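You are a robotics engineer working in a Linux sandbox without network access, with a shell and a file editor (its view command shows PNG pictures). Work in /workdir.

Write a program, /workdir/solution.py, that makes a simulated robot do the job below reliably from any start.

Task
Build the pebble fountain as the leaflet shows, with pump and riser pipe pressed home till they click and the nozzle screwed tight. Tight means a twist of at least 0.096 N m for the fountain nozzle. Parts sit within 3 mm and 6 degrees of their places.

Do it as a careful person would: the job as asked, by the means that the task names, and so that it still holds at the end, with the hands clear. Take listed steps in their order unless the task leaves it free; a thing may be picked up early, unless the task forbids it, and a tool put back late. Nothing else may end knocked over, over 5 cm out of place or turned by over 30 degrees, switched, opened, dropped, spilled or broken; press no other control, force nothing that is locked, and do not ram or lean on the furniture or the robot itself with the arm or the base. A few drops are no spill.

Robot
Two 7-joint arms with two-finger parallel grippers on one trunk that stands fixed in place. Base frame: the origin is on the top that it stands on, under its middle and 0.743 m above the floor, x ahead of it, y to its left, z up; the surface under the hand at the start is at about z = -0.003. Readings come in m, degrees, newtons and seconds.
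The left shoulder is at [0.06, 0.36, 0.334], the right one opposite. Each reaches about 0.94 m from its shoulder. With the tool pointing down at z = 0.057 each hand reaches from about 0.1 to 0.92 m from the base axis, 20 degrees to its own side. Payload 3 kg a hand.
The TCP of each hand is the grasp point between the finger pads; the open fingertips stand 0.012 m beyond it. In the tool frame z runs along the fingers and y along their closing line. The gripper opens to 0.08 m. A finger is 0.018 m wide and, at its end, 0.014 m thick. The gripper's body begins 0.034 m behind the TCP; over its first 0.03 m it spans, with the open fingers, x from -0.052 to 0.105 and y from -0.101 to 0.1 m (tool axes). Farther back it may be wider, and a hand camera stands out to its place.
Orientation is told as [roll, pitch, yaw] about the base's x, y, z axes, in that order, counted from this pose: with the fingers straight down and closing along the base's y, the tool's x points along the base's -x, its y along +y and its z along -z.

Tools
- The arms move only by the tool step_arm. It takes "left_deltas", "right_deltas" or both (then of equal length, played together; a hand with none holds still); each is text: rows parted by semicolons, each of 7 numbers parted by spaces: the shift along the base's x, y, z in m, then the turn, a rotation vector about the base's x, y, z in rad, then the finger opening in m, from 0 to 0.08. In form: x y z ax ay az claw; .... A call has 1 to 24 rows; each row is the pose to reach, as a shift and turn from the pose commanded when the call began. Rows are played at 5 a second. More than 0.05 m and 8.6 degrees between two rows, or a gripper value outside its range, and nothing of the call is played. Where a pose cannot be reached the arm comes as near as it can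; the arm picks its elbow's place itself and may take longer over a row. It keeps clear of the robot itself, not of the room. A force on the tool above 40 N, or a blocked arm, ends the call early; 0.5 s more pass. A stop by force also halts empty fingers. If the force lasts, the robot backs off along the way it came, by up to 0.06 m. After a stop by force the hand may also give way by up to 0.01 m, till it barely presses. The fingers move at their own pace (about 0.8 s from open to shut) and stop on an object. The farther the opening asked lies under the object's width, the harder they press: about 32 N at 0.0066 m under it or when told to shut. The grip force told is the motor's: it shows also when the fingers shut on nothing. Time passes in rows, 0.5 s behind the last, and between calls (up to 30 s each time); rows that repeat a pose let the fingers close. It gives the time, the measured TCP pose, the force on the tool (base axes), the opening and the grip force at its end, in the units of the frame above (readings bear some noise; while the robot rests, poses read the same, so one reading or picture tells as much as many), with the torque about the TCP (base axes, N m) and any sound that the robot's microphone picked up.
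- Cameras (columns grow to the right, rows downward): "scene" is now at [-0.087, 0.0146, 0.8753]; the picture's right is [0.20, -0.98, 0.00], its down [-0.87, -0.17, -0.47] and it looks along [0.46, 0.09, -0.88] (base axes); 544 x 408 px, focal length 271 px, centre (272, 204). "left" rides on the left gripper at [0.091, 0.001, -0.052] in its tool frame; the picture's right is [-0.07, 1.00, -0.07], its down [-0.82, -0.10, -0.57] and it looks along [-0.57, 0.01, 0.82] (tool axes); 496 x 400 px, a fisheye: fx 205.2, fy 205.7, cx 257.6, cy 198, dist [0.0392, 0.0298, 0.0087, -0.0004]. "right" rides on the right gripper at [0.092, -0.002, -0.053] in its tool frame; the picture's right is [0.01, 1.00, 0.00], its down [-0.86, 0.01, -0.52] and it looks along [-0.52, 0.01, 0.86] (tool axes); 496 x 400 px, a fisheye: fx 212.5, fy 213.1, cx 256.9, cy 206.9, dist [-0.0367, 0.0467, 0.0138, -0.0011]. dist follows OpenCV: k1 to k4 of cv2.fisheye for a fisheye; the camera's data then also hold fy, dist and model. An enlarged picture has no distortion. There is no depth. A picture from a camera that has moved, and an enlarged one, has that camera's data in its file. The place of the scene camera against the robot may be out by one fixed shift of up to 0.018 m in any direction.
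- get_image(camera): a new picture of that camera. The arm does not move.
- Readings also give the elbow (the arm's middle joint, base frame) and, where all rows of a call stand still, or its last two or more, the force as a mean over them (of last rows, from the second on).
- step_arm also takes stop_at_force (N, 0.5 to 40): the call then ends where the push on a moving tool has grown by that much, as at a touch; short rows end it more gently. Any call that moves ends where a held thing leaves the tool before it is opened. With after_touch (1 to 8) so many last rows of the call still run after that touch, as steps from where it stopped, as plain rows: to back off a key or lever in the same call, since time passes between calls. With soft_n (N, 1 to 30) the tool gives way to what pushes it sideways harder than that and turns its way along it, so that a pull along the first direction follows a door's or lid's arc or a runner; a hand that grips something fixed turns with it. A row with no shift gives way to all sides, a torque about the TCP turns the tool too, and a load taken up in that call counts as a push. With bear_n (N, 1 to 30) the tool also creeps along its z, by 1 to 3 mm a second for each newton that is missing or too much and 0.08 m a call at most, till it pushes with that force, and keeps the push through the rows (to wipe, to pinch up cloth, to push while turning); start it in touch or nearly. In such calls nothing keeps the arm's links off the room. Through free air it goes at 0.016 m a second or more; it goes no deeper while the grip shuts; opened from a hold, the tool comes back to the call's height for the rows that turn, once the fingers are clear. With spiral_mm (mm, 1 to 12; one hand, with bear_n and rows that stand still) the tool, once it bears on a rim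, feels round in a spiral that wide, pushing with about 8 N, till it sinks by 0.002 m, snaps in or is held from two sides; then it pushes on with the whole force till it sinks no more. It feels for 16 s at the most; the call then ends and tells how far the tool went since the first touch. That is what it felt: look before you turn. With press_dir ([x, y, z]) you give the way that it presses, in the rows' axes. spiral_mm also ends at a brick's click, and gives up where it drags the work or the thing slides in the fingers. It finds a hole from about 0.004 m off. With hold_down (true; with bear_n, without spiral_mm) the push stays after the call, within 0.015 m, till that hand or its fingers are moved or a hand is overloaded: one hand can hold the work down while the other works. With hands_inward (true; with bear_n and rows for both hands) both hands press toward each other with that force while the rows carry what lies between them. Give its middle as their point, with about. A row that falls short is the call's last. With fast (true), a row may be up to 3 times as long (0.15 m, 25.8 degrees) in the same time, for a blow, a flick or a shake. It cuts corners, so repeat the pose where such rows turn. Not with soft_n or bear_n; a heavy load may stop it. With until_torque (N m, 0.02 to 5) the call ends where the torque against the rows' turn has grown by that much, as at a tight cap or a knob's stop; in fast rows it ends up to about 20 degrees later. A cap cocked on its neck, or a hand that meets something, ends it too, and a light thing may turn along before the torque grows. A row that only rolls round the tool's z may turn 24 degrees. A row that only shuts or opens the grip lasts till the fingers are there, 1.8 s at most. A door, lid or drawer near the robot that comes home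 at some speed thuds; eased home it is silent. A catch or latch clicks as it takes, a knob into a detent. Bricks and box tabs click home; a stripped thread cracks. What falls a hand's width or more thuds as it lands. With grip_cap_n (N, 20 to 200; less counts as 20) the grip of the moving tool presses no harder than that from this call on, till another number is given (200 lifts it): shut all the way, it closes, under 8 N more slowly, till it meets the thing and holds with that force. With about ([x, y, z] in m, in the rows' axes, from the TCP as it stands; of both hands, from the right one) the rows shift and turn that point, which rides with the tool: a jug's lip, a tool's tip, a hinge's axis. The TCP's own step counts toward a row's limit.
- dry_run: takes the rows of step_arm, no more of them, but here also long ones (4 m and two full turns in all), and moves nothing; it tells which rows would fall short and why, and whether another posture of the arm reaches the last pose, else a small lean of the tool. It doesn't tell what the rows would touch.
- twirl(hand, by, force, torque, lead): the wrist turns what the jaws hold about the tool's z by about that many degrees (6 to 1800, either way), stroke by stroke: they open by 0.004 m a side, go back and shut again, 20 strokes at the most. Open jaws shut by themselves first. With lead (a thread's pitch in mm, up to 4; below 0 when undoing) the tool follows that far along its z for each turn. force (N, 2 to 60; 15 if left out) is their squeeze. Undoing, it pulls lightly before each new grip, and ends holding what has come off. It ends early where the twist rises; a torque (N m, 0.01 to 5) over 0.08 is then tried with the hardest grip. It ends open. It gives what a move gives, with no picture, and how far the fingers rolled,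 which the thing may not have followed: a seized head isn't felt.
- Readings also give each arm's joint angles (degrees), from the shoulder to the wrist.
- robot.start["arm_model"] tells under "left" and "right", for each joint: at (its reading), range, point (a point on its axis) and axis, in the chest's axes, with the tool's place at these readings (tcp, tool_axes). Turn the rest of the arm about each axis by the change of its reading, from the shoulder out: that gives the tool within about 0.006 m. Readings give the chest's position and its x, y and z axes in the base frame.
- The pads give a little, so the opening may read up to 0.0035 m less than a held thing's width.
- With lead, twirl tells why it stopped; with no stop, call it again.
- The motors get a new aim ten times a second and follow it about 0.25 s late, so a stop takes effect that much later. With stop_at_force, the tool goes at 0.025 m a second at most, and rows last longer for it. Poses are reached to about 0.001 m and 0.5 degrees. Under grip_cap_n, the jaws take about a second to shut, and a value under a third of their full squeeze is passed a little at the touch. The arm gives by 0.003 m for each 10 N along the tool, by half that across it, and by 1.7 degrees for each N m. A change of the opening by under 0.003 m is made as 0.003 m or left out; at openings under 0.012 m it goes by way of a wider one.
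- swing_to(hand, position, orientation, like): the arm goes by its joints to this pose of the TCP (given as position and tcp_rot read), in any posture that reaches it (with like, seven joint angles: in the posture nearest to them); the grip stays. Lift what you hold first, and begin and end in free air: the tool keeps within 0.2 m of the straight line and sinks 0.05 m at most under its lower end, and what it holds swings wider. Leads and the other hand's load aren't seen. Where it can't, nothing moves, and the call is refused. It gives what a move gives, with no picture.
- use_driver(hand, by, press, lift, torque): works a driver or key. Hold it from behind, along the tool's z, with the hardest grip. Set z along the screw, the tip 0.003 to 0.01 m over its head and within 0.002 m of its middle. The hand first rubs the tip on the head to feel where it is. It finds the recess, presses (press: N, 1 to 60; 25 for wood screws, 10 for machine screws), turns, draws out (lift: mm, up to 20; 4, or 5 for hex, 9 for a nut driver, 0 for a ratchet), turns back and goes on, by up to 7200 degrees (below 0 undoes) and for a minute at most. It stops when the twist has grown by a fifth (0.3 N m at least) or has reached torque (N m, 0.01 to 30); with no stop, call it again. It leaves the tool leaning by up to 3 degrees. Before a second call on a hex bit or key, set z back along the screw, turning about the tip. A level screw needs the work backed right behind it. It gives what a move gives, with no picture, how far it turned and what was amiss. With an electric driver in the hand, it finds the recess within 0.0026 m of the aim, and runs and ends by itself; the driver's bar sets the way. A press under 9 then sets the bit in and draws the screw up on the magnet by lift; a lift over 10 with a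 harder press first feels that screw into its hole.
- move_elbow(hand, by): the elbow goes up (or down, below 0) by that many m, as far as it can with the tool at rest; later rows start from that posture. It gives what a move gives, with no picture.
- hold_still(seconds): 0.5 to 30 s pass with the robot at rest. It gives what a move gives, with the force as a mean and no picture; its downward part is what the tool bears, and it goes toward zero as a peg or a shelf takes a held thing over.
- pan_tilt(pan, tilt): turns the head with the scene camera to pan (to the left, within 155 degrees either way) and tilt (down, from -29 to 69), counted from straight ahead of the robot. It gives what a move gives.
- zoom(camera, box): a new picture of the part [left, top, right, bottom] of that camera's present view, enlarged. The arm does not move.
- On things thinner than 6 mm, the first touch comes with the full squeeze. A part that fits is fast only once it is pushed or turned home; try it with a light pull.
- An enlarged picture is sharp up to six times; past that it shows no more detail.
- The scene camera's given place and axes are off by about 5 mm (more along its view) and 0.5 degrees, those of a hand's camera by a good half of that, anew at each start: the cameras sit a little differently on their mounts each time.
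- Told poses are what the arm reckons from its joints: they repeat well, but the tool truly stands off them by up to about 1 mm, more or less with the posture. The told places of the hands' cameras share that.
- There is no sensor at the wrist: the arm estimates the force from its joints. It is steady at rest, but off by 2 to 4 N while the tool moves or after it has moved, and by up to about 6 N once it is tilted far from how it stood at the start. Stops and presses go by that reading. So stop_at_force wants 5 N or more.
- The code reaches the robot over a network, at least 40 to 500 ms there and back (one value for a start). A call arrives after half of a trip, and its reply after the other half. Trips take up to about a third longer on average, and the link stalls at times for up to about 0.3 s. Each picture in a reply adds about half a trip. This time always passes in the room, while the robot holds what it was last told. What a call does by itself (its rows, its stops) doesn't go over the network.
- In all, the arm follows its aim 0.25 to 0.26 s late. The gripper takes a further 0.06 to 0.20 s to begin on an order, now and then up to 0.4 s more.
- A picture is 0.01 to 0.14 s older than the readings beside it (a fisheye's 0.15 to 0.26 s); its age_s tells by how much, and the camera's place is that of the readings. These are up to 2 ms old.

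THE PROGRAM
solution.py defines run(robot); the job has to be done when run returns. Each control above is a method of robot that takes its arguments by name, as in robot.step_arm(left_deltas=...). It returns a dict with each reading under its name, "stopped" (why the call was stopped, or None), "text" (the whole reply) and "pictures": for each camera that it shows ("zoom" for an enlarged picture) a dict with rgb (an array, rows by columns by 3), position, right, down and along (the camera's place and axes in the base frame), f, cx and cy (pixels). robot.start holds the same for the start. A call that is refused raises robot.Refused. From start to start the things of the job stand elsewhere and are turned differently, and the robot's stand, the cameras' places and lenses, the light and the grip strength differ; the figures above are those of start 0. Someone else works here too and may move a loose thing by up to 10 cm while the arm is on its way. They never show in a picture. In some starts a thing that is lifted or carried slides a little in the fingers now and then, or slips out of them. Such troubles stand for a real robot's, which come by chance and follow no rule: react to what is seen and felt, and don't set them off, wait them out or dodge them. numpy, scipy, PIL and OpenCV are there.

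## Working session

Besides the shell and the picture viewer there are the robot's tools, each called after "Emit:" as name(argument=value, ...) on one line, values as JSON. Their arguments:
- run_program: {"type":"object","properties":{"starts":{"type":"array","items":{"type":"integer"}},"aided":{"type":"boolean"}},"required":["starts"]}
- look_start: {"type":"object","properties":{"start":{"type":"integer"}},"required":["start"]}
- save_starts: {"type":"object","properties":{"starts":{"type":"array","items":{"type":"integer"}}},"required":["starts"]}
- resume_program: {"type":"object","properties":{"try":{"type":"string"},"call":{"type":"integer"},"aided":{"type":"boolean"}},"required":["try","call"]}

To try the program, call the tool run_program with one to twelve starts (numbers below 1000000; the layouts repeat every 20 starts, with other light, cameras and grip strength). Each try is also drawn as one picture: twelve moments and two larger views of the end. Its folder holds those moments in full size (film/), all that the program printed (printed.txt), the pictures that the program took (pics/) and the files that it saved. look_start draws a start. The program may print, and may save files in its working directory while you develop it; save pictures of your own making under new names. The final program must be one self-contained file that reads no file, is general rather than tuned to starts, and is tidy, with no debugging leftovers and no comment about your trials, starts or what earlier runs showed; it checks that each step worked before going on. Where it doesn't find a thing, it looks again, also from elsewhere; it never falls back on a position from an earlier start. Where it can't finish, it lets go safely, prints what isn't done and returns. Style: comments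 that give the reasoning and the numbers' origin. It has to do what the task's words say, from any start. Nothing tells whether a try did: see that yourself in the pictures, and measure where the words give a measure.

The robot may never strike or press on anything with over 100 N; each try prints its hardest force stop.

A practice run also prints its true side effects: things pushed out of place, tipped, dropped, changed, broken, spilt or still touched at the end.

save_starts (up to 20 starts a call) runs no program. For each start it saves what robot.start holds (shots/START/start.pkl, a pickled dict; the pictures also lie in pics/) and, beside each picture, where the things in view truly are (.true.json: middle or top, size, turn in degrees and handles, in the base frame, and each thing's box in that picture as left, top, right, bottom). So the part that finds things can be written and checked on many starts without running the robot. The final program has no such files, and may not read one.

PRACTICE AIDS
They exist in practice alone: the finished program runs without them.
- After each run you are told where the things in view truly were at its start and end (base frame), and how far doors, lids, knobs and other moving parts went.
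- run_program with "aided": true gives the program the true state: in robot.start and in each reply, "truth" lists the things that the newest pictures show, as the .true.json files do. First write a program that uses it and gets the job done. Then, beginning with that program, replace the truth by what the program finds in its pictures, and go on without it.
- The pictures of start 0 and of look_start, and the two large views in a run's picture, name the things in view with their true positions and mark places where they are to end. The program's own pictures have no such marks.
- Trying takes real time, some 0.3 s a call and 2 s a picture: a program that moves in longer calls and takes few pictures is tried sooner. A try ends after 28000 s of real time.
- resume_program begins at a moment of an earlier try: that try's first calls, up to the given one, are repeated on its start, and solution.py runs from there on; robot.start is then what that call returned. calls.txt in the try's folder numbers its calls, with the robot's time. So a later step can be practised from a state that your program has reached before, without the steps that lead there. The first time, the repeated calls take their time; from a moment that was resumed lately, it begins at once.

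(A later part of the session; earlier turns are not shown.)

```bash
cd /workdir && ls && wc -l src/*.py && cat build.sh && cat src/40_parts.py
```

```text
base0.py
body.py
build.sh
dev.py
dims.py
e1.py
e2.py
e3.py
e4.py
ed.py
exp.sh
exp_common.py
fm.py
learn.py
learn2.py
lg.sh
lib.py
mont.py
pics
py
runs
shots
solution.py
src
src.bak1
start0
t1.py
t2.py
t3.py
t4.py
t5.py
t6.py
t7.py
t8.py
tmp
truth.py
vf.py
why.sh
   199 src/10_kin.py
    99 src/15_body.py
   101 src/20_cam.py
   176 src/30_fit.py
   121 src/40_parts.py
   198 src/50_find.py
   221 src/55_world.py
   274 src/60_plan.py
   210 src/70_arm.py
   532 src/80_job.py
  2131 total
#!/bin/sh
# build.sh final | build.sh ["python lines appended, e.g. RESUME=('029_start60',120);UNTIL=3;TRIES=1"]
cd /workdir
if [ "$1" = final ]; then cat src/*.py | grep -v '#DEV' > solution.py
else (echo "import os;os.environ['OPENBLAS_NUM_THREADS']='1'"; cat src/*.py dev.py; echo "$1") > solution.py; fi
python3 -c "compile(open('solution.py').read(),'s','exec')"


# ---------------------------------------------------------------- the kit

class Kind:
    """A sort of part, in mm, with its origin in the middle of its underside.

    solids: convex clouds, the main body first;
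    rims: further edges that show from afar; details: those that show instead from close by;
    period: the turn (degrees) after which it looks the same, 0 if it is round;
    grip: the height of the fingertips on it; grip_period: the turn between ways to close them on it;
    leans: how the hand may lean to fit it; drop: how far it may slide into its seat by itself.
    """

    def __init__(self, name, colour, solids, rims=(), details=(), period=0, grip=1.2, grip_period=1, leans=(0,),
                 drop=0):
        self.name, self.colour, self.solids = name, np.array(colour).T, solids
        self.period, self.grip, self.grip_period, self.leans, self.drop = period, grip, grip_period, leans, drop
        outlines = [outline(solids[0])] + [outline(solid, 96 // max(3, len(solids))) for solid in solids[1:]]
        self.rough, self.shape = [*outlines, *rims], [*outlines, *(details or rims)]
        self.height = max(solid[:, 2].max() for solid in solids)
        self.radius = np.hypot(*solids[0].T[:2]).max()
        self.whole, self.lie, self.sides = self, np.eye(4), []

    def can_tip(self, *turns):
        """Add the ways in which it can lie on its side after a fall, each as a sort of its own."""
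        for yaw in turns:
            R = turn([0, 1, 0], 90) @ turn(UP, yaw)
            solids = sorted((solid @ R.T for solid in self.solids), key=lambda solid: -np.ptp(solid, axis=0).prod())
            shift = -np.array([solids[0][:, 0].mean(), 0, solids[0][:, 2].min()])
            # Leans count against the part's own axis, so 90 degrees is an upright hand.
            side = Kind(self.name, self.colour.T, [solid + shift for solid in solids],
                        period=360 if len(solids) > 1 else 180, leans=(60, 75, 45, 90, -60, -75, -45))
            side.whole, side.lie = self, pose(shift, R)
            self.sides.append(side)

    def coloured(self, tints):
        return np.all((tints > self.colour[0]) & (tints < self.colour[1]), -1)


def pebble(name, colour, half_length, half_width, height, waves):
    """A blunt ellipsoid with a hole; `waves` are the 3rd and 4th harmonics (percent) of its outline."""
    a = np.arange(48) * 2 * np.pi / 48
    uneven = 1 + np.dot(waves, [np.cos(3 * a), np.sin(3 * a), np.cos(4 * a), np.sin(4 * a)]) / 100
    loop = circle(1, 0) * [half_length, half_width, 0] * uneven[:, None]
    cloud = np.concatenate([loop * (1 - v**4) ** 0.2 + UP * height * (1 + v) / 2
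                            for v in np.sin(np.linspace(-1.45, 1.45, 13))])
    return Kind(name + " pebble", colour, [cloud], [rim(circle(6.45, height - 0.3))], period=360,
                grip_period=180, **THREADED)


# Colours are ranges of a part's tones (see `tones`) less the mat's, which takes out the light.
ANY = (-9, 9)
PALE, STONE, DARK = ([(-0.35, 0.15), (-0.35, 0.2), lightness] for lightness in ((0, 9), (-0.5, 0.65), (-9, 0.1)))
BLUE, BRICK, OCHRE = [ANY, (-9, -0.25), ANY], [(-9, -0.4), ANY, ANY], [ANY, (0.2, 9), ANY]
WOOD, METAL = [(-9, -0.05), (-0.05, 9), (-0.2, 9)], [ANY, ANY, ANY]

# Leaning by 45 degrees lets the pipe pass beside the palm, up to the camera, so a part can be taken far
# down along it. The lowest pebble has 40 mm left to slide.
THREADED = dict(leans=(45, 20, 0), drop=52)

# Sizes were measured on enlarged pictures of the parts. A kit is larger or smaller than this by a
# few percent as a whole; that factor is measured on the basin.
BASIN = Kind("basin", METAL, [rounded_box(125.8, 72.7, 3.6, 62.4, 9.9, 3.9)], period=180)
BASIN_SCALES = (0.94, 0.98, 1.02, 1.06)
# The room inside it, down to the ledges at its ends and to the frames on its floor.
HOLLOWS = [rectangle(115, 62, 52.7), rectangle(105, 62, 17.8)]
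WALLS = [box(x, y, (10, 62)) for s in (1, -1)
         for x, y in (((119 * s, 125 * s), (-72, 72)), ((-125, 125), (66 * s, 72 * s)))]
# The black frames on the basin's floor that take the pump and the two filters.
BAYS = [only(outline(slab(50.9, 20.7, 9.4, 17.8)), lambda x, y, z: abs(x) > 26)] + [
    rim(rectangle(half, 17.9, z, x), 32, side)
    for half, x, top in ((21.7, 0, 15), (10.2, 37.7, 17.8), (10.2, -37.7, 17.8)) for z, side in ((9.4, -1), (top, 1))]
PEGS = ((-19.3, -24), (38.6, -24), (96.5, -24), (-67.5, 14.5), (9.6, 24), (67.5, 24))
BOARD_TOP = 9.6
BOARD = Kind("board", WOOD, [slab(120.5, 48.2, 0, 9.6)] + [lathe((5.3, 9.6), (5.3, 19)) + [x, y, 0] for x, y in PEGS],
             period=360)
LEAFLET_FACE = np.array([[0, 211.5, 0], [0, -211.5, 0], [151, -211.5, 266], [151, 211.5, 266]])
LEAFLET = Kind("leaflet", PALE, [LEAFLET_FACE])
PUMP = Kind("pump", DARK, [rounded_box(21.25, 17.4, 0, 29, 2.8, 2.8), lathe((4.3, 29), (4.3, 37.7), (3.4, 38.7))],
            period=180, grip=14, grip_period=90)
FILTER = Kind("filter", BLUE, [rounded_box(9.65, 17.4, 0, 32.9, 1.9, 1.9)], period=180, grip=16, grip_period=90)
PIPE = Kind("pipe", METAL, [lathe((7.65, 0), (7.65, 11.7)), lathe((5.85, 12), (5.85, 161.8), (4.4, 164.5)),
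                            lathe((3.8, 164.5), (3.8, 172), (2.95, 173))], grip=140)
PIPE_TIP = [rim(circle(2.95, 173), 48), rim(circle(4.4, 164.5), 48, 1), outline(PIPE.solids[2], 32),
            only(outline(lathe((5.85, 140), (5.85, 161.8)), 48), lambda x, y, z: (z > 141) & (z < 161))]
DECK = Kind("deck", DARK, [slab(117.3, 64.2, 0, 3.9), lathe((14.4, 3.9), (14.4, 19.3))], [rim(circle(6.3, 19.3))],
            period=180, grip=5.6, leans=(45,), drop=68)
RING = Kind("ring", METAL, [lathe((10.2, 0), (10.7, 0.5), (10.7, 11.1), (10.2, 11.6))],
            [rim(circle(6.5, 11.6))], [rim(circle(10.25, 11.6), 48), rim(circle(6.9, 11.6))], **THREADED)
RING.shape[0] = only(RING.shape[0], lambda x, y, z: z < 10)  # the top face outshines the chamfer round it
NOZZLE = Kind("nozzle", METAL, [lathe((11.9, 0), (12.4, 0.5), (12.4, 13.3)), lathe((8.7, 23.2), (8.7, 23.3))],
              [rim(circle(7.15, 23.3), 16)], [rim(circle(7.15, 23.3)), rim(circle(2.9, 15.8), 12)],
              grip=2, leans=(45, 20, 0))
NOZZLE_PITCH = 1.25
BESIDE_STACK = (45, 30, 15, -20)
CUP = Kind("cup", METAL, [lathe((22.3, 0), (22.3, 12.7))], [rim(circle(19.5, 12.7))],
           [rim(circle(22.3, 12.7), 32, 1), rim(circle(19.95, 12.7), 48), rim(circle(19.95, 3.1), 24, -1)],
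           grip=4.6, leans=BESIDE_STACK)
# The raised ring on the deck in which a cup stands.
CUP_RING = [rim(circle(radius, z), 48, side * (z == 0)) for radius, side in ((24.4, -1), (26.55, 1)) for z in (0, 3.3)]
LIGHT = Kind("tea light", PALE, [lathe((18.35, 0), (18.35, 15.4))], [rim(circle(18.35, 15.4), 32, 1)],
             grip=7, leans=BESIDE_STACK, drop=4)
GREY = pebble("grey", STONE, 59.6, 26.8, 17.4, (2, -2.2, 0.4, 1.3))
RED = pebble("red", BRICK, 52, 25.5, 17.4, (3.3, -0.3, -1.3, -0.3))
WHITE = pebble("white", PALE, 44.4, 23.8, 16.4, (0.4, 3.2, 0.2, 1.2))
BLACK = pebble("black", DARK, 38.1, 22.2, 16.4, (-2.7, 1.5, -0.2, 1.3))
YELLOW = pebble("yellow", OCHRE, 31.8, 20.4, 15.4, (-3, -1.2, 1, 0))
# How far (m) two parts sink into their seats, the nozzle till its thread takes; and how far aside they surely do not.
SHALLOW = {NOZZLE: (0.0031, 0.0075), CUP: (0.0033, 0.0045)}
for sort in (PUMP, FILTER, PIPE, RING, NOZZLE, LIGHT):
    sort.can_tip(*((0, 90) if sort.period else (0,)))

# The leaflet's steps in their order: the part, then its place in the basin's frame (mm along the
# basin, mm above the table) and its turn in the leaflet's view from above (degrees).
STEPS = [(PUMP, 0, 10.3, 0), (FILTER, -37.7, 10.3, 0), (FILTER, 37.7, 10.3, 0), (PIPE, 0, 39, 0),
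         (DECK, 0, 52.7, 0), (GREY, 0, 72.3, 0),
         (RING, 0, 89.3, 0), (RED, 0, 100.9, 25), (RING, 0, 118.3, 0), (WHITE, 0, 129.9, -20),
         (RING, 0, 146.3, 0), (BLACK, 0, 157.9, 15), (RING, 0, 174.3, 0), (YELLOW, 0, 185.9, -10),
         (NOZZLE, 0, 203.3, 0), (CUP, -89.5, 56.6, 0), (CUP, 89.5, 56.6, 0),
         (LIGHT, -89.5, 59.7, 0), (LIGHT, 89.5, 59.7, 0)]
```

```bash
cd /workdir && cat src/50_find.py src/55_world.py
```

```text
# ---------------------------------------------------------------- finding things

# The stretch of table that is mapped (m): all that the hands can reach.
MAP_FROM, MAP_TO = np.array([-0.3, -1.1]), np.array([1.1, 1.1])
FINE, COARSE = 0.002, 0.01


def map_cells(step, z):
    x, y = (low + step * np.arange(round((high - low) / step)) for low, high in zip(MAP_FROM, MAP_TO))
    return np.stack(np.meshgrid(x, y, [z], indexing="ij"), -1)[:, :, 0]


def tones(picture):
    """For each pixel, in logarithms: green over red, green over blue, and lightness."""
    log = np.log(picture.smooth() + DARK_LEVEL)
    return np.dstack([log[..., 1] - log[..., 0], log[..., 1] - log[..., 2], log.mean(2)])


# How far the tones of a bare surface stray: shade changes its lightness far more than its hue.
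MAT_SPREAD, WOOD_SPREAD = np.array([0.08, 0.12, 1.1]), np.array([0.1, 0.18, 0.3])


def mat_tone(picture, table):
    """The mat is the greenest of the common tones on the table ahead."""
    points = map_cells(0.02, table)[20:48, 30:80].reshape(-1, 3)
    found = picture.sample(picture.project(points[picture.shows(points)])[None], tones(picture))[0]
    scaled = found / MAT_SPREAD
    common = cKDTree(scaled).query_ball_point(scaled, 0.5, return_length=True)
    return found[np.argmax(common * (common > common.max() / 4) * np.exp(10 * found[:, 0]))]


def against(pixels, tone, spread):
    """The pixels' tones less a surface's, which first settles on this picture, and where they match it."""
    off = pixels - tone
    for _ in range(2):
        near = off[::4, ::4][np.linalg.norm(off[::4, ::4] / spread, axis=2) < 1]
        if len(near) > 300:
            off -= np.median(near, 0)
    # Shade goes deeper than sheen goes bright.
    return off, np.linalg.norm(np.maximum(off * [1, 1, 1.5], -off) / spread, axis=2) < 1


class Thing:
    def __init__(self, kind, T, scale, quality=1.0):
        self.kind, self.T, self.scale, self.quality = kind, T, scale, quality

    @property
    def place(self):
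        return self.T[:3, 3]

    @property
    def top(self):
        return max(solid[:, 2].max() for solid in self.solids())

    @property
    def whole(self):
        """The same thing as the upright sort, whichever side it lies on."""
        lie = self.kind.lie
        return Thing(self.kind.whole, self.T @ pose(lie[:3, 3] * self.scale / 1000, lie[:3, :3]), self.scale, self.quality)

    def at(self, T):
        return Thing(self.kind, T, self.scale, self.quality)

    def solids(self):
        return [apply(self.T, solid * self.scale / 1000) for solid in self.kind.solids]

    def boxes(self):
        return [self.T @ box(*(self.scale * np.array([s.min(0), s.max(0)]).T)) for s in self.kind.solids]

    def footprint(self):
        return cv2.convexHull(np.float32(1000 * self.solids()[0][:, :2]))

    def overlaps(self, other):
        a, b = self.footprint(), other.footprint()
        return cv2.intersectConvexConvex(a, b)[0] > 0.2 * min(cv2.contourArea(a), cv2.contourArea(b))


def edge_image(picture, bare, blur):
    return np.dstack([np.log(picture.smooth(blur) + DARK_LEVEL) @ OPPONENT.T,
                      cv2.GaussianBlur(np.float32(bare), (0, 0), blur)])


def best_match(shape, scale, places, yaws, step, picture, image):
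    """The place and turn at which a shape's edges meet the most contrast; places are `step` mm apart."""
    middle = places.mean(0)
    best = -1, None, scale
    for yaw in yaws:
        points, directions = (x[::3] for x in model_edges(shape, upright(middle, yaw), scale, picture))
        apart = max(1.0, 0.8 * step * pixels_per_mm(picture, points.mean(0)))
        across = apart * edge_pixels(picture, points, directions)[1]
        pixels = picture.project(points + (places - middle)[:, None])
        change = picture.sample(pixels + across, image) - picture.sample(pixels - across, image)
        contrast = np.linalg.norm(change[..., :3], axis=2)
        score = np.mean((contrast / (contrast + 0.15) + abs(change[..., 3])) * picture.holds(pixels), 1)
        if score.max() > best[0]:
            best = score.max(), upright(places[score.argmax()], yaw), scale
    return best


def match_near(shape, thing, picture, far, turned=0):
    """The best pose for a shape within `far` mm and `turned` degrees of where a thing is thought to be."""
    steps = np.linspace(-far, far, 21) / 1000
    places = thing.place + np.stack(np.meshgrid(steps, steps, [0]), -1).reshape(-1, 3)
    step, yaws = far / 10, yaw_of(thing.T) + np.arange(-turned, turned + 1, 2)
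    size = pixels_per_mm(picture, model_edges(shape, thing.T, thing.scale, picture)[0].mean(0))
    image = edge_image(picture, np.zeros(picture.rgb.shape[:2]), 0.4 * step * size)
    return best_match(shape, thing.scale, places, yaws, step, picture, image)[1]


class Search:
    """Looks for parts that stand at height z in one picture; `bare` marks the empty ground in it."""

    def __init__(self, picture, bare, z, within=None):
        self.picture, self.bare, self.z = picture, bare, z
        coarse = map_cells(5 * COARSE, z)
        if within is None:
            within = coarse[picture.holds(picture.project(coarse), 0)]
        low, high = within.min(0) - 0.05, within.max(0) + 0.05
        self.cells = np.stack(np.meshgrid(*(np.arange(low[k], high[k], FINE) for k in (0, 1)), [z],
                                          indexing="ij"), -1)[:, :, 0]
        # Ground that shows through a part's hole (13 mm) does not count as ground.
        ground = cv2.medianBlur(np.uint8(picture.marked(self.cells, bare)), 3)
        self.ground = cv2.morphologyEx(ground, cv2.MORPH_OPEN, disc(0.007 / FINE))
        self.tints = picture.sample(picture.project(self.cells), picture.tints)
        self.inland = 1000 * FINE * cv2.distanceTransform(1 - self.ground, cv2.DIST_L2, 5).clip(0, 999)

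    def patches(self, kind, step):
        """Groups of places where an island in the ground is about as wide as the part."""
        body = kind.solids[0]
        half_width, height = np.ptp(body[:, :2], axis=0).min() / 2, body[:, 2].max()
        around = 2 * int((kind.radius + 0.3 * height + 15) / 1000 / FINE) + 1
        # A straight shore leaves this share of ground in the window; an island leaves more.
        shore = 0.5 - self.inland / (1000 * FINE * around)
        fits = cv2.blur(np.float32(self.ground), (around, around)) > shore + 0.05
        fits &= (self.inland > 0.75 * half_width) & (self.inland < 1.15 * half_width + 0.5 * height + 3)
        fits &= cv2.blur(np.float32(kind.coloured(self.tints)), (int(half_width / 500 / FINE),) * 2) > 0.3
        every = max(1, round(step / 1000 / FINE))
        labels, count = ndimage.label(fits[::every, ::every], np.ones((3, 3)))
        eye = self.picture.eye
        for label, window in enumerate(ndimage.find_objects(labels), 1):
            places = self.cells[::every, ::every][window][labels[window] == label]
            yield places + (eye - places) * [1, 1, 0] * height / 2000 / (eye[2] - self.z)

    def standing_free(self, thing):
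        """The share of a thing's silhouette that is not ground and has ground just outside it."""
        picture = self.picture
        inside = picture.silhouette(thing.solids())
        if not inside.any():
            return 0.0
        out = (cv2.distanceTransform(np.uint8(~inside), cv2.DIST_L2, 3) - 1.5) / pixels_per_mm(picture, thing.place)
        # A shiny part tints the ground for some 5 mm around it.
        return self.bare[(out > 3) & (out < 9)].mean() * (1 - self.bare[inside].mean())

    def sightings(self, kind, scales):
        """All that may be such a part, each with a quality of up to 1; of several scales, the best is refined."""
        step = max(2.0, kind.radius / 25)
        yaws = np.linspace(0, 180, int(kind.radius / step) + 4 if kind.period else 1, endpoint=False)
        image = edge_image(self.picture, self.bare, 0.7 + 0.15 * step)
        matches = [(*max((best_match(kind.rough, scale, places, yaws, step, self.picture, image)
                          for scale in scales), key=first), places) for places in self.patches(kind, step)]
        sigma = doubt(across=2 * step, yaw=10 * bool(kind.period), size=len(scales) - 1)
        found = []
        for score, T, scale, places in sorted(matches, key=first)[-5:]:
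            if score > 0.55:
                # The circles of a round part also match each other, so its island's middle is tried too.
                guesses = [T] if kind.period else [T, upright(places.mean(0))]
                fit = best_fit(kind, [self.picture], guesses, scale, sigma, step, rough=True)
                thing = Thing(kind, fit.T, fit.scale)
                thing.quality = fit.closeness * fit.seen ** 0.5 * (0.2 + 0.8 * self.standing_free(thing))
                thing.pic = self.picture  #DEV
                found.append(thing)
        return found

    def leaflets(self):
        """Poses and scales for the leaflets: pale cards that face the robot, with ground at their lower edge."""
        shore = self.cells[::2, ::2][abs(self.inland[::2, ::2] - 4) < 3]
        middle = shore + LEAFLET_FACE.mean(0) / 1000
        pale = LEAFLET.coloured(self.picture.tints) & ~self.bare
        pale = cv2.blur(np.float32(pale), (int(250 * pixels_per_mm(self.picture, middle.mean(0))),) * 2)
        shore = shore[self.picture.marked(middle, pale > 0.5) & self.picture.shows(middle)]
        image, yaws = edge_image(self.picture, self.bare, 1.2), np.arange(-30, 31, 2)
        while len(shore):
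            _, T, scale = max((best_match(LEAFLET.shape, scale, shore, yaws, 6, self.picture, image)
                               for scale in np.arange(0.85, 1.2, 0.03)), key=first)
            shore = shore[np.linalg.norm(shore - T[:3, 3], axis=1) > 0.4]
            yield T, scale


def closest(fits):
    return max(fits, key=lambda fit: fit.closeness)


def best_fit(kind, pictures, guesses, *more, rough=False):
    """The two ends of a pebble, or of the board, differ only a little, so both are tried."""
    shape, ways = kind.rough if rough else kind.shape, (0, 180) if kind.period == 360 else (0,)
    return closest(Fit(shape, pictures, T @ upright([0, 0, 0], way), *more) for T in guesses for way in ways)


# ---------------------------------------------------------------- what is where

# Qualities of sightings. Chance matches reach about 0.3, so anything under SURE needs a close look.
LEAST_QUALITY, SURE, CLOSE_UP = 0.15, 0.35, 1.0
TALLEST = 0.32  # m: the leaflets stand higher than anything else on the table


def best_of(things):
    return max(things, key=lambda thing: thing.quality, default=None)


def distinct(sightings):
    """The best sighting of each thing, best first."""
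    kept = []
    for thing in sorted(sightings, key=lambda thing: -thing.quality):
        if thing.quality > LEAST_QUALITY and not any(thing.overlaps(other) for other in kept):
            kept.append(thing)
    return kept


def share_out(sightings, kinds):
    """Give each entry of `kinds` the thing that, over all pictures, looks most like it."""
    groups = [[other for other in sightings if other.overlaps(thing)] for thing in distinct(sightings)]
    likeness = np.zeros((len(groups), len(kinds)))
    for row, group in zip(likeness, groups):
        row[:] = [sum(thing.quality**2 for thing in group if thing.kind.whole is kind) for kind in kinds]
        row *= best_of(group).quality**2 / row.max()
    return [best_of(thing for thing in groups[i] if thing.kind.whole is kinds[j])
            for i, j in zip(*optimize.linear_sum_assignment(-likeness)) if likeness[i, j] > LEAST_QUALITY**2]


def board_top(board):
    return apply(board.T, rectangle(*BOARD.solids[0].max(0)) * board.scale / 1000)


def wood_tints(board, picture):
    """The tints at those of some spots on the board that the picture shows."""
    top = board_top(board)
    spots = np.linspace(np.linspace(top[0], top[1], 20), np.linspace(top[3], top[2], 20), 10).reshape(-1, 3)
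    return picture.sample(picture.project(spots)[None], picture.tints)[0][picture.shows(spots)]


def searches_on(board, pictures):
    """Searches for what stands on the board."""
    top = board_top(board)
    for picture in pictures:
        wood = wood_tints(board, picture)
        if len(wood) > 20:
            bare = picture.bare | picture.silhouette([top]) & against(picture.tints, np.median(wood, 0), WOOD_SPREAD)[1]
            # The board's own narrow sides are ground, too.
            bare = cv2.morphologyEx(np.uint8(bare), cv2.MORPH_CLOSE, disc(2.5 * pixels_per_mm(picture, board.place)))
            yield Search(picture, bare > 0, top[0, 2], top)


def lowest_view(picture, cells, clear, size):
    """For each cell, the least height at which the picture looks past it at `clear` pixels."""
    # Half a cell is taken off, so that thin rods cannot slip between the cells.
    clear = cv2.erode(np.uint8(clear), disc(5 * size)) > 0
    heights = np.full(len(cells), TALLEST, np.float32)
    for level in np.arange(0, TALLEST, COARSE):
        cut = np.flatnonzero(heights > level)
        cut = cut[picture.marked(cells[cut] + level * UP, clear)]
        heights[cut[picture.shows(cells[cut] + level * UP, picture.robot)]] = level
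    return heights


class World:
    """What the program knows of the table, the cameras and the state of the build."""

    def __init__(self):
        self.mounts = {camera: np.eye(4) for camera in HANDS + ("scene",)}
        self.basin = self.board = self.clutter = self.bare = None
        self.loose, self.leaflets = [], []
        self.mistaken = []  # sightings that a close look did not bear out
        self.fallen = set()  # the kinds that may lie on their side
        self.done = self.checked = 0  # how many parts have been put in, and how many steps are finished

    @property
    def table(self):
        return self.basin.place[2] if self.basin else 0.0  # the robot stands on the table's level

    @property
    def scale(self):
        return self.basin.scale

    def seated(self, step):
        """The part of a step where it belongs."""
        kind, x, z, yaw = step
        return Thing(kind, self.basin.T @ upright(np.array([x, 0, z]) * self.scale / 1000, yaw), self.scale)

    def built(self):
        return [self.seated(step) for step in STEPS[:self.done]]

    def fitted(self, kind):
        return next(thing for thing in self.built() if thing.kind is kind)

    def take_back(self):
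        """The last part is not in after all."""
        self.done -= 1
        self.fallen.add(STEPS[self.done][0])

    def things(self):
        return [thing for thing in (self.basin, self.board, *self.built(), *self.loose) if thing]

    def spot_basin(self, pictures, scales):
        """The best sighting of the basin, the same way round as before.

        At first its x axis is taken to the robot's right, as the leaflet shows it to a reader."""
        seen = best_of(thing for picture in pictures
                       for thing in Search(picture, picture.bare, self.table).sightings(BASIN, scales))
        if seen is None or seen.quality < LEAST_QUALITY:
            raise Trouble("the basin is not to be seen")
        before = yaw_of(self.basin.T) if self.basin else -90
        return seen.at(upright(seen.place, before + wrap(yaw_of(seen.T) - before, 180)))

    def line_up_scene(self, pictures):
        """Correct the scene camera's place by the basin, which the hands have measured."""
        whole = pictures[0]
        seen = self.spot_basin([whole], self.scale * np.array([0.97, 1, 1.03]))
        eye = self.basin.place + (whole.eye - seen.place) * self.scale / seen.scale
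        for picture in pictures:
            picture.remount(pose(apply(inverse(whole.carrier), eye)))
        Fit(BASIN.shape + BAYS, pictures, self.basin.T, self.scale, doubt(mount=(10, 0.3, 0.3)))
        self.mounts["scene"] = whole.mount

    def take_stock(self, pictures):
        """Find everything anew in the pictures of a survey, of which the first is the head's."""
        wholes = [picture for picture in pictures if picture.whole]
        seen = self.spot_basin(wholes, [self.scale])
        if seen.quality > SURE and not np.allclose(seen.T, self.basin.T, atol=[0.03] * 3 + [0.006]):
            self.basin.T = Fit(BASIN.shape, pictures, seen.T, self.scale, doubt(across=5, yaw=2), 5).T
        for picture in pictures:
            picture.screens += [B for thing in [self.basin] + self.built() for B in thing.boxes()]
        self.find_leaflets(pictures)
        self.find_parts(pictures)
        self.map_clutter(wholes)

    def find_board(self, searches, pictures):
        """Other kits have such boards as well; ours is the one with the pipe on it."""
        found = []
        for board in distinct(thing for search in searches for thing in search.sightings(BOARD, [self.scale]))[:3]:
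            board.T = best_fit(BOARD, pictures, [board.T], self.scale, doubt(5, yaw=3), 6).T
            pipes = [pipe.quality for search in searches_on(board, pictures)
                     for pipe in search.sightings(PIPE, [self.scale])]
            board.quality += 2 * max(pipes, default=0) + bool(self.board and self.board.overlaps(board))
            found.append(board)
        if not found:
            raise Trouble("the board that holds the pipe is not to be seen")
        self.board = best_of(found)

    def find_leaflets(self, pictures):
        self.leaflets = []
        for T, scale in islice(Search(pictures[0], pictures[0].bare, self.table).leaflets(), 2):
            fit = Fit(LEAFLET.shape, pictures, T, scale, doubt(across=10, yaw=3, size=3), 10)
            in_view = pictures[0].shows(model_edges(LEAFLET.shape, fit.T, fit.scale, pictures[0])[0]).mean()
            self.debug = getattr(self, 'debug', []) + [round(fit.support * in_view, 2)]  #DEV
            if fit.support * in_view > (0.65 if self.leaflets else 0.45):  # a second one is mostly hidden
                self.leaflets.append(Thing(LEAFLET, fit.T, fit.scale))

    def find_parts(self, pictures):
        """Find a loose part for each step that is still to do, as far as the pictures show them."""
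        kinds = [step[0] for step in STEPS[self.done:]]
        on_mat = [Search(picture, picture.bare, self.table) for picture in pictures]
        close = [picture for picture in pictures if not picture.whole]
        self.find_board(on_mat, close)
        on_board = list(searches_on(self.board, close))
        found = []
        sides = [side for kind in kinds if kind in self.fallen for side in kind.sides]
        for kind in dict.fromkeys(kinds + sides):
            ruled_out = [self.basin] + [thing for thing in self.mistaken if thing.kind.whole is kind.whole]
            for search in on_mat + on_board:
                if kind is DECK or not search.picture.whole:
                    found += [thing for thing in search.sightings(kind, [self.scale])
                              if thing.overlaps(self.board) == (search in on_board)
                              and not any(map(thing.overlaps, ruled_out))]
        self.all = found  #DEV
        self.loose = share_out(found, kinds)

    def map_clutter(self, pictures):
        """Whatever is not known counts as tall, until a picture shows ground or a known thing behind it."""
        cells = map_cells(COARSE, self.table).reshape(-1, 3)
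        known = [solid for thing in self.things() if thing.quality > SURE for solid in thing.solids()]
        wood = self.board and np.median(np.concatenate([wood_tints(self.board, p) for p in pictures]), 0)
        over_mat, over_wood = [], []
        for picture in pictures:
            size = pixels_per_mm(picture, picture.eye * [1, 1, 0])
            clear = picture.bare | picture.silhouette(known, 2 + 9 * size)
            over_mat.append(lowest_view(picture, cells, clear, size))
            if self.board:
                lightness = cv2.morphologyEx(picture.tints[..., 2], cv2.MORPH_GRADIENT, disc(1))
                flat = (np.linalg.norm((picture.tints - wood) / WOOD_SPREAD, axis=2) < 1) & (lightness < 0.15)
                flat = cv2.dilate(cv2.erode(np.uint8(flat), disc(8 * size)), disc(2 + 12 * size)) > 0
                over_wood.append(lowest_view(picture, cells, clear | flat, size))
        heights = np.min(over_mat, 0)
        if over_wood:  # plain wood in two pictures is a board, with at most some small parts on it
            heights = np.minimum(heights, np.maximum(np.sort(over_wood, 0)[1], 0.02))
        bare = np.any([picture.marked(cells, picture.bare) & picture.shows(cells) for picture in pictures], 0)
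        self.clutter, self.bare = (x.reshape(map_cells(COARSE, 0).shape[:2]) for x in (heights, bare))

    def surroundings(self):
        """Heights above the table on the coarse map: the clutter, and the wall along the mat's far edge."""
        cells = map_cells(COARSE, 0)[..., :2]
        patches = ndimage.label(ndimage.binary_opening(self.bare, iterations=2))[0]
        near = patches[(patches > 0) & (abs(cells[..., 0] - 0.25) < 0.2)]
        mat = cv2.approxPolyDP(cv2.convexHull(np.float32(cells[np.isin(patches, near)])), COARSE, True)[:, 0]
        normals = (np.roll(mat, -1, 0) - mat)[:, ::-1] * [1, -1]
        ahead = unit(normals[np.argmax(normals[:, 0])])
        axes = np.array([ahead, ahead[::-1] * [-1, 1]]).T
        beyond, before = cells @ axes - (mat @ axes).max(0), (mat @ axes).min(0) - cells @ axes
        heights = self.clutter.copy()
        # Nothing stands on the table's rim, in the gap beside it or on the robot's side of it.
        heights[(before[..., 0] > -0.03) | (abs(before[..., 1] - 0.02) < 0.06)] = 0
        for x, y, radius in ROBOT_FEET:
            heights[np.linalg.norm(cells - [x, y], axis=2) < radius] = 0
        for leaflet in self.leaflets:  # their shape is known better than the map has it
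            local = apply(inverse(leaflet.T), map_cells(COARSE, 0))
            heights[(local[..., 0] > -0.03) & (abs(local[..., 1]) < 0.03 + LEAFLET_FACE[0, 1] * leaflet.scale / 1000)] = 0
        heights[beyond[..., 0] > -0.01] = 9
        return heights
```

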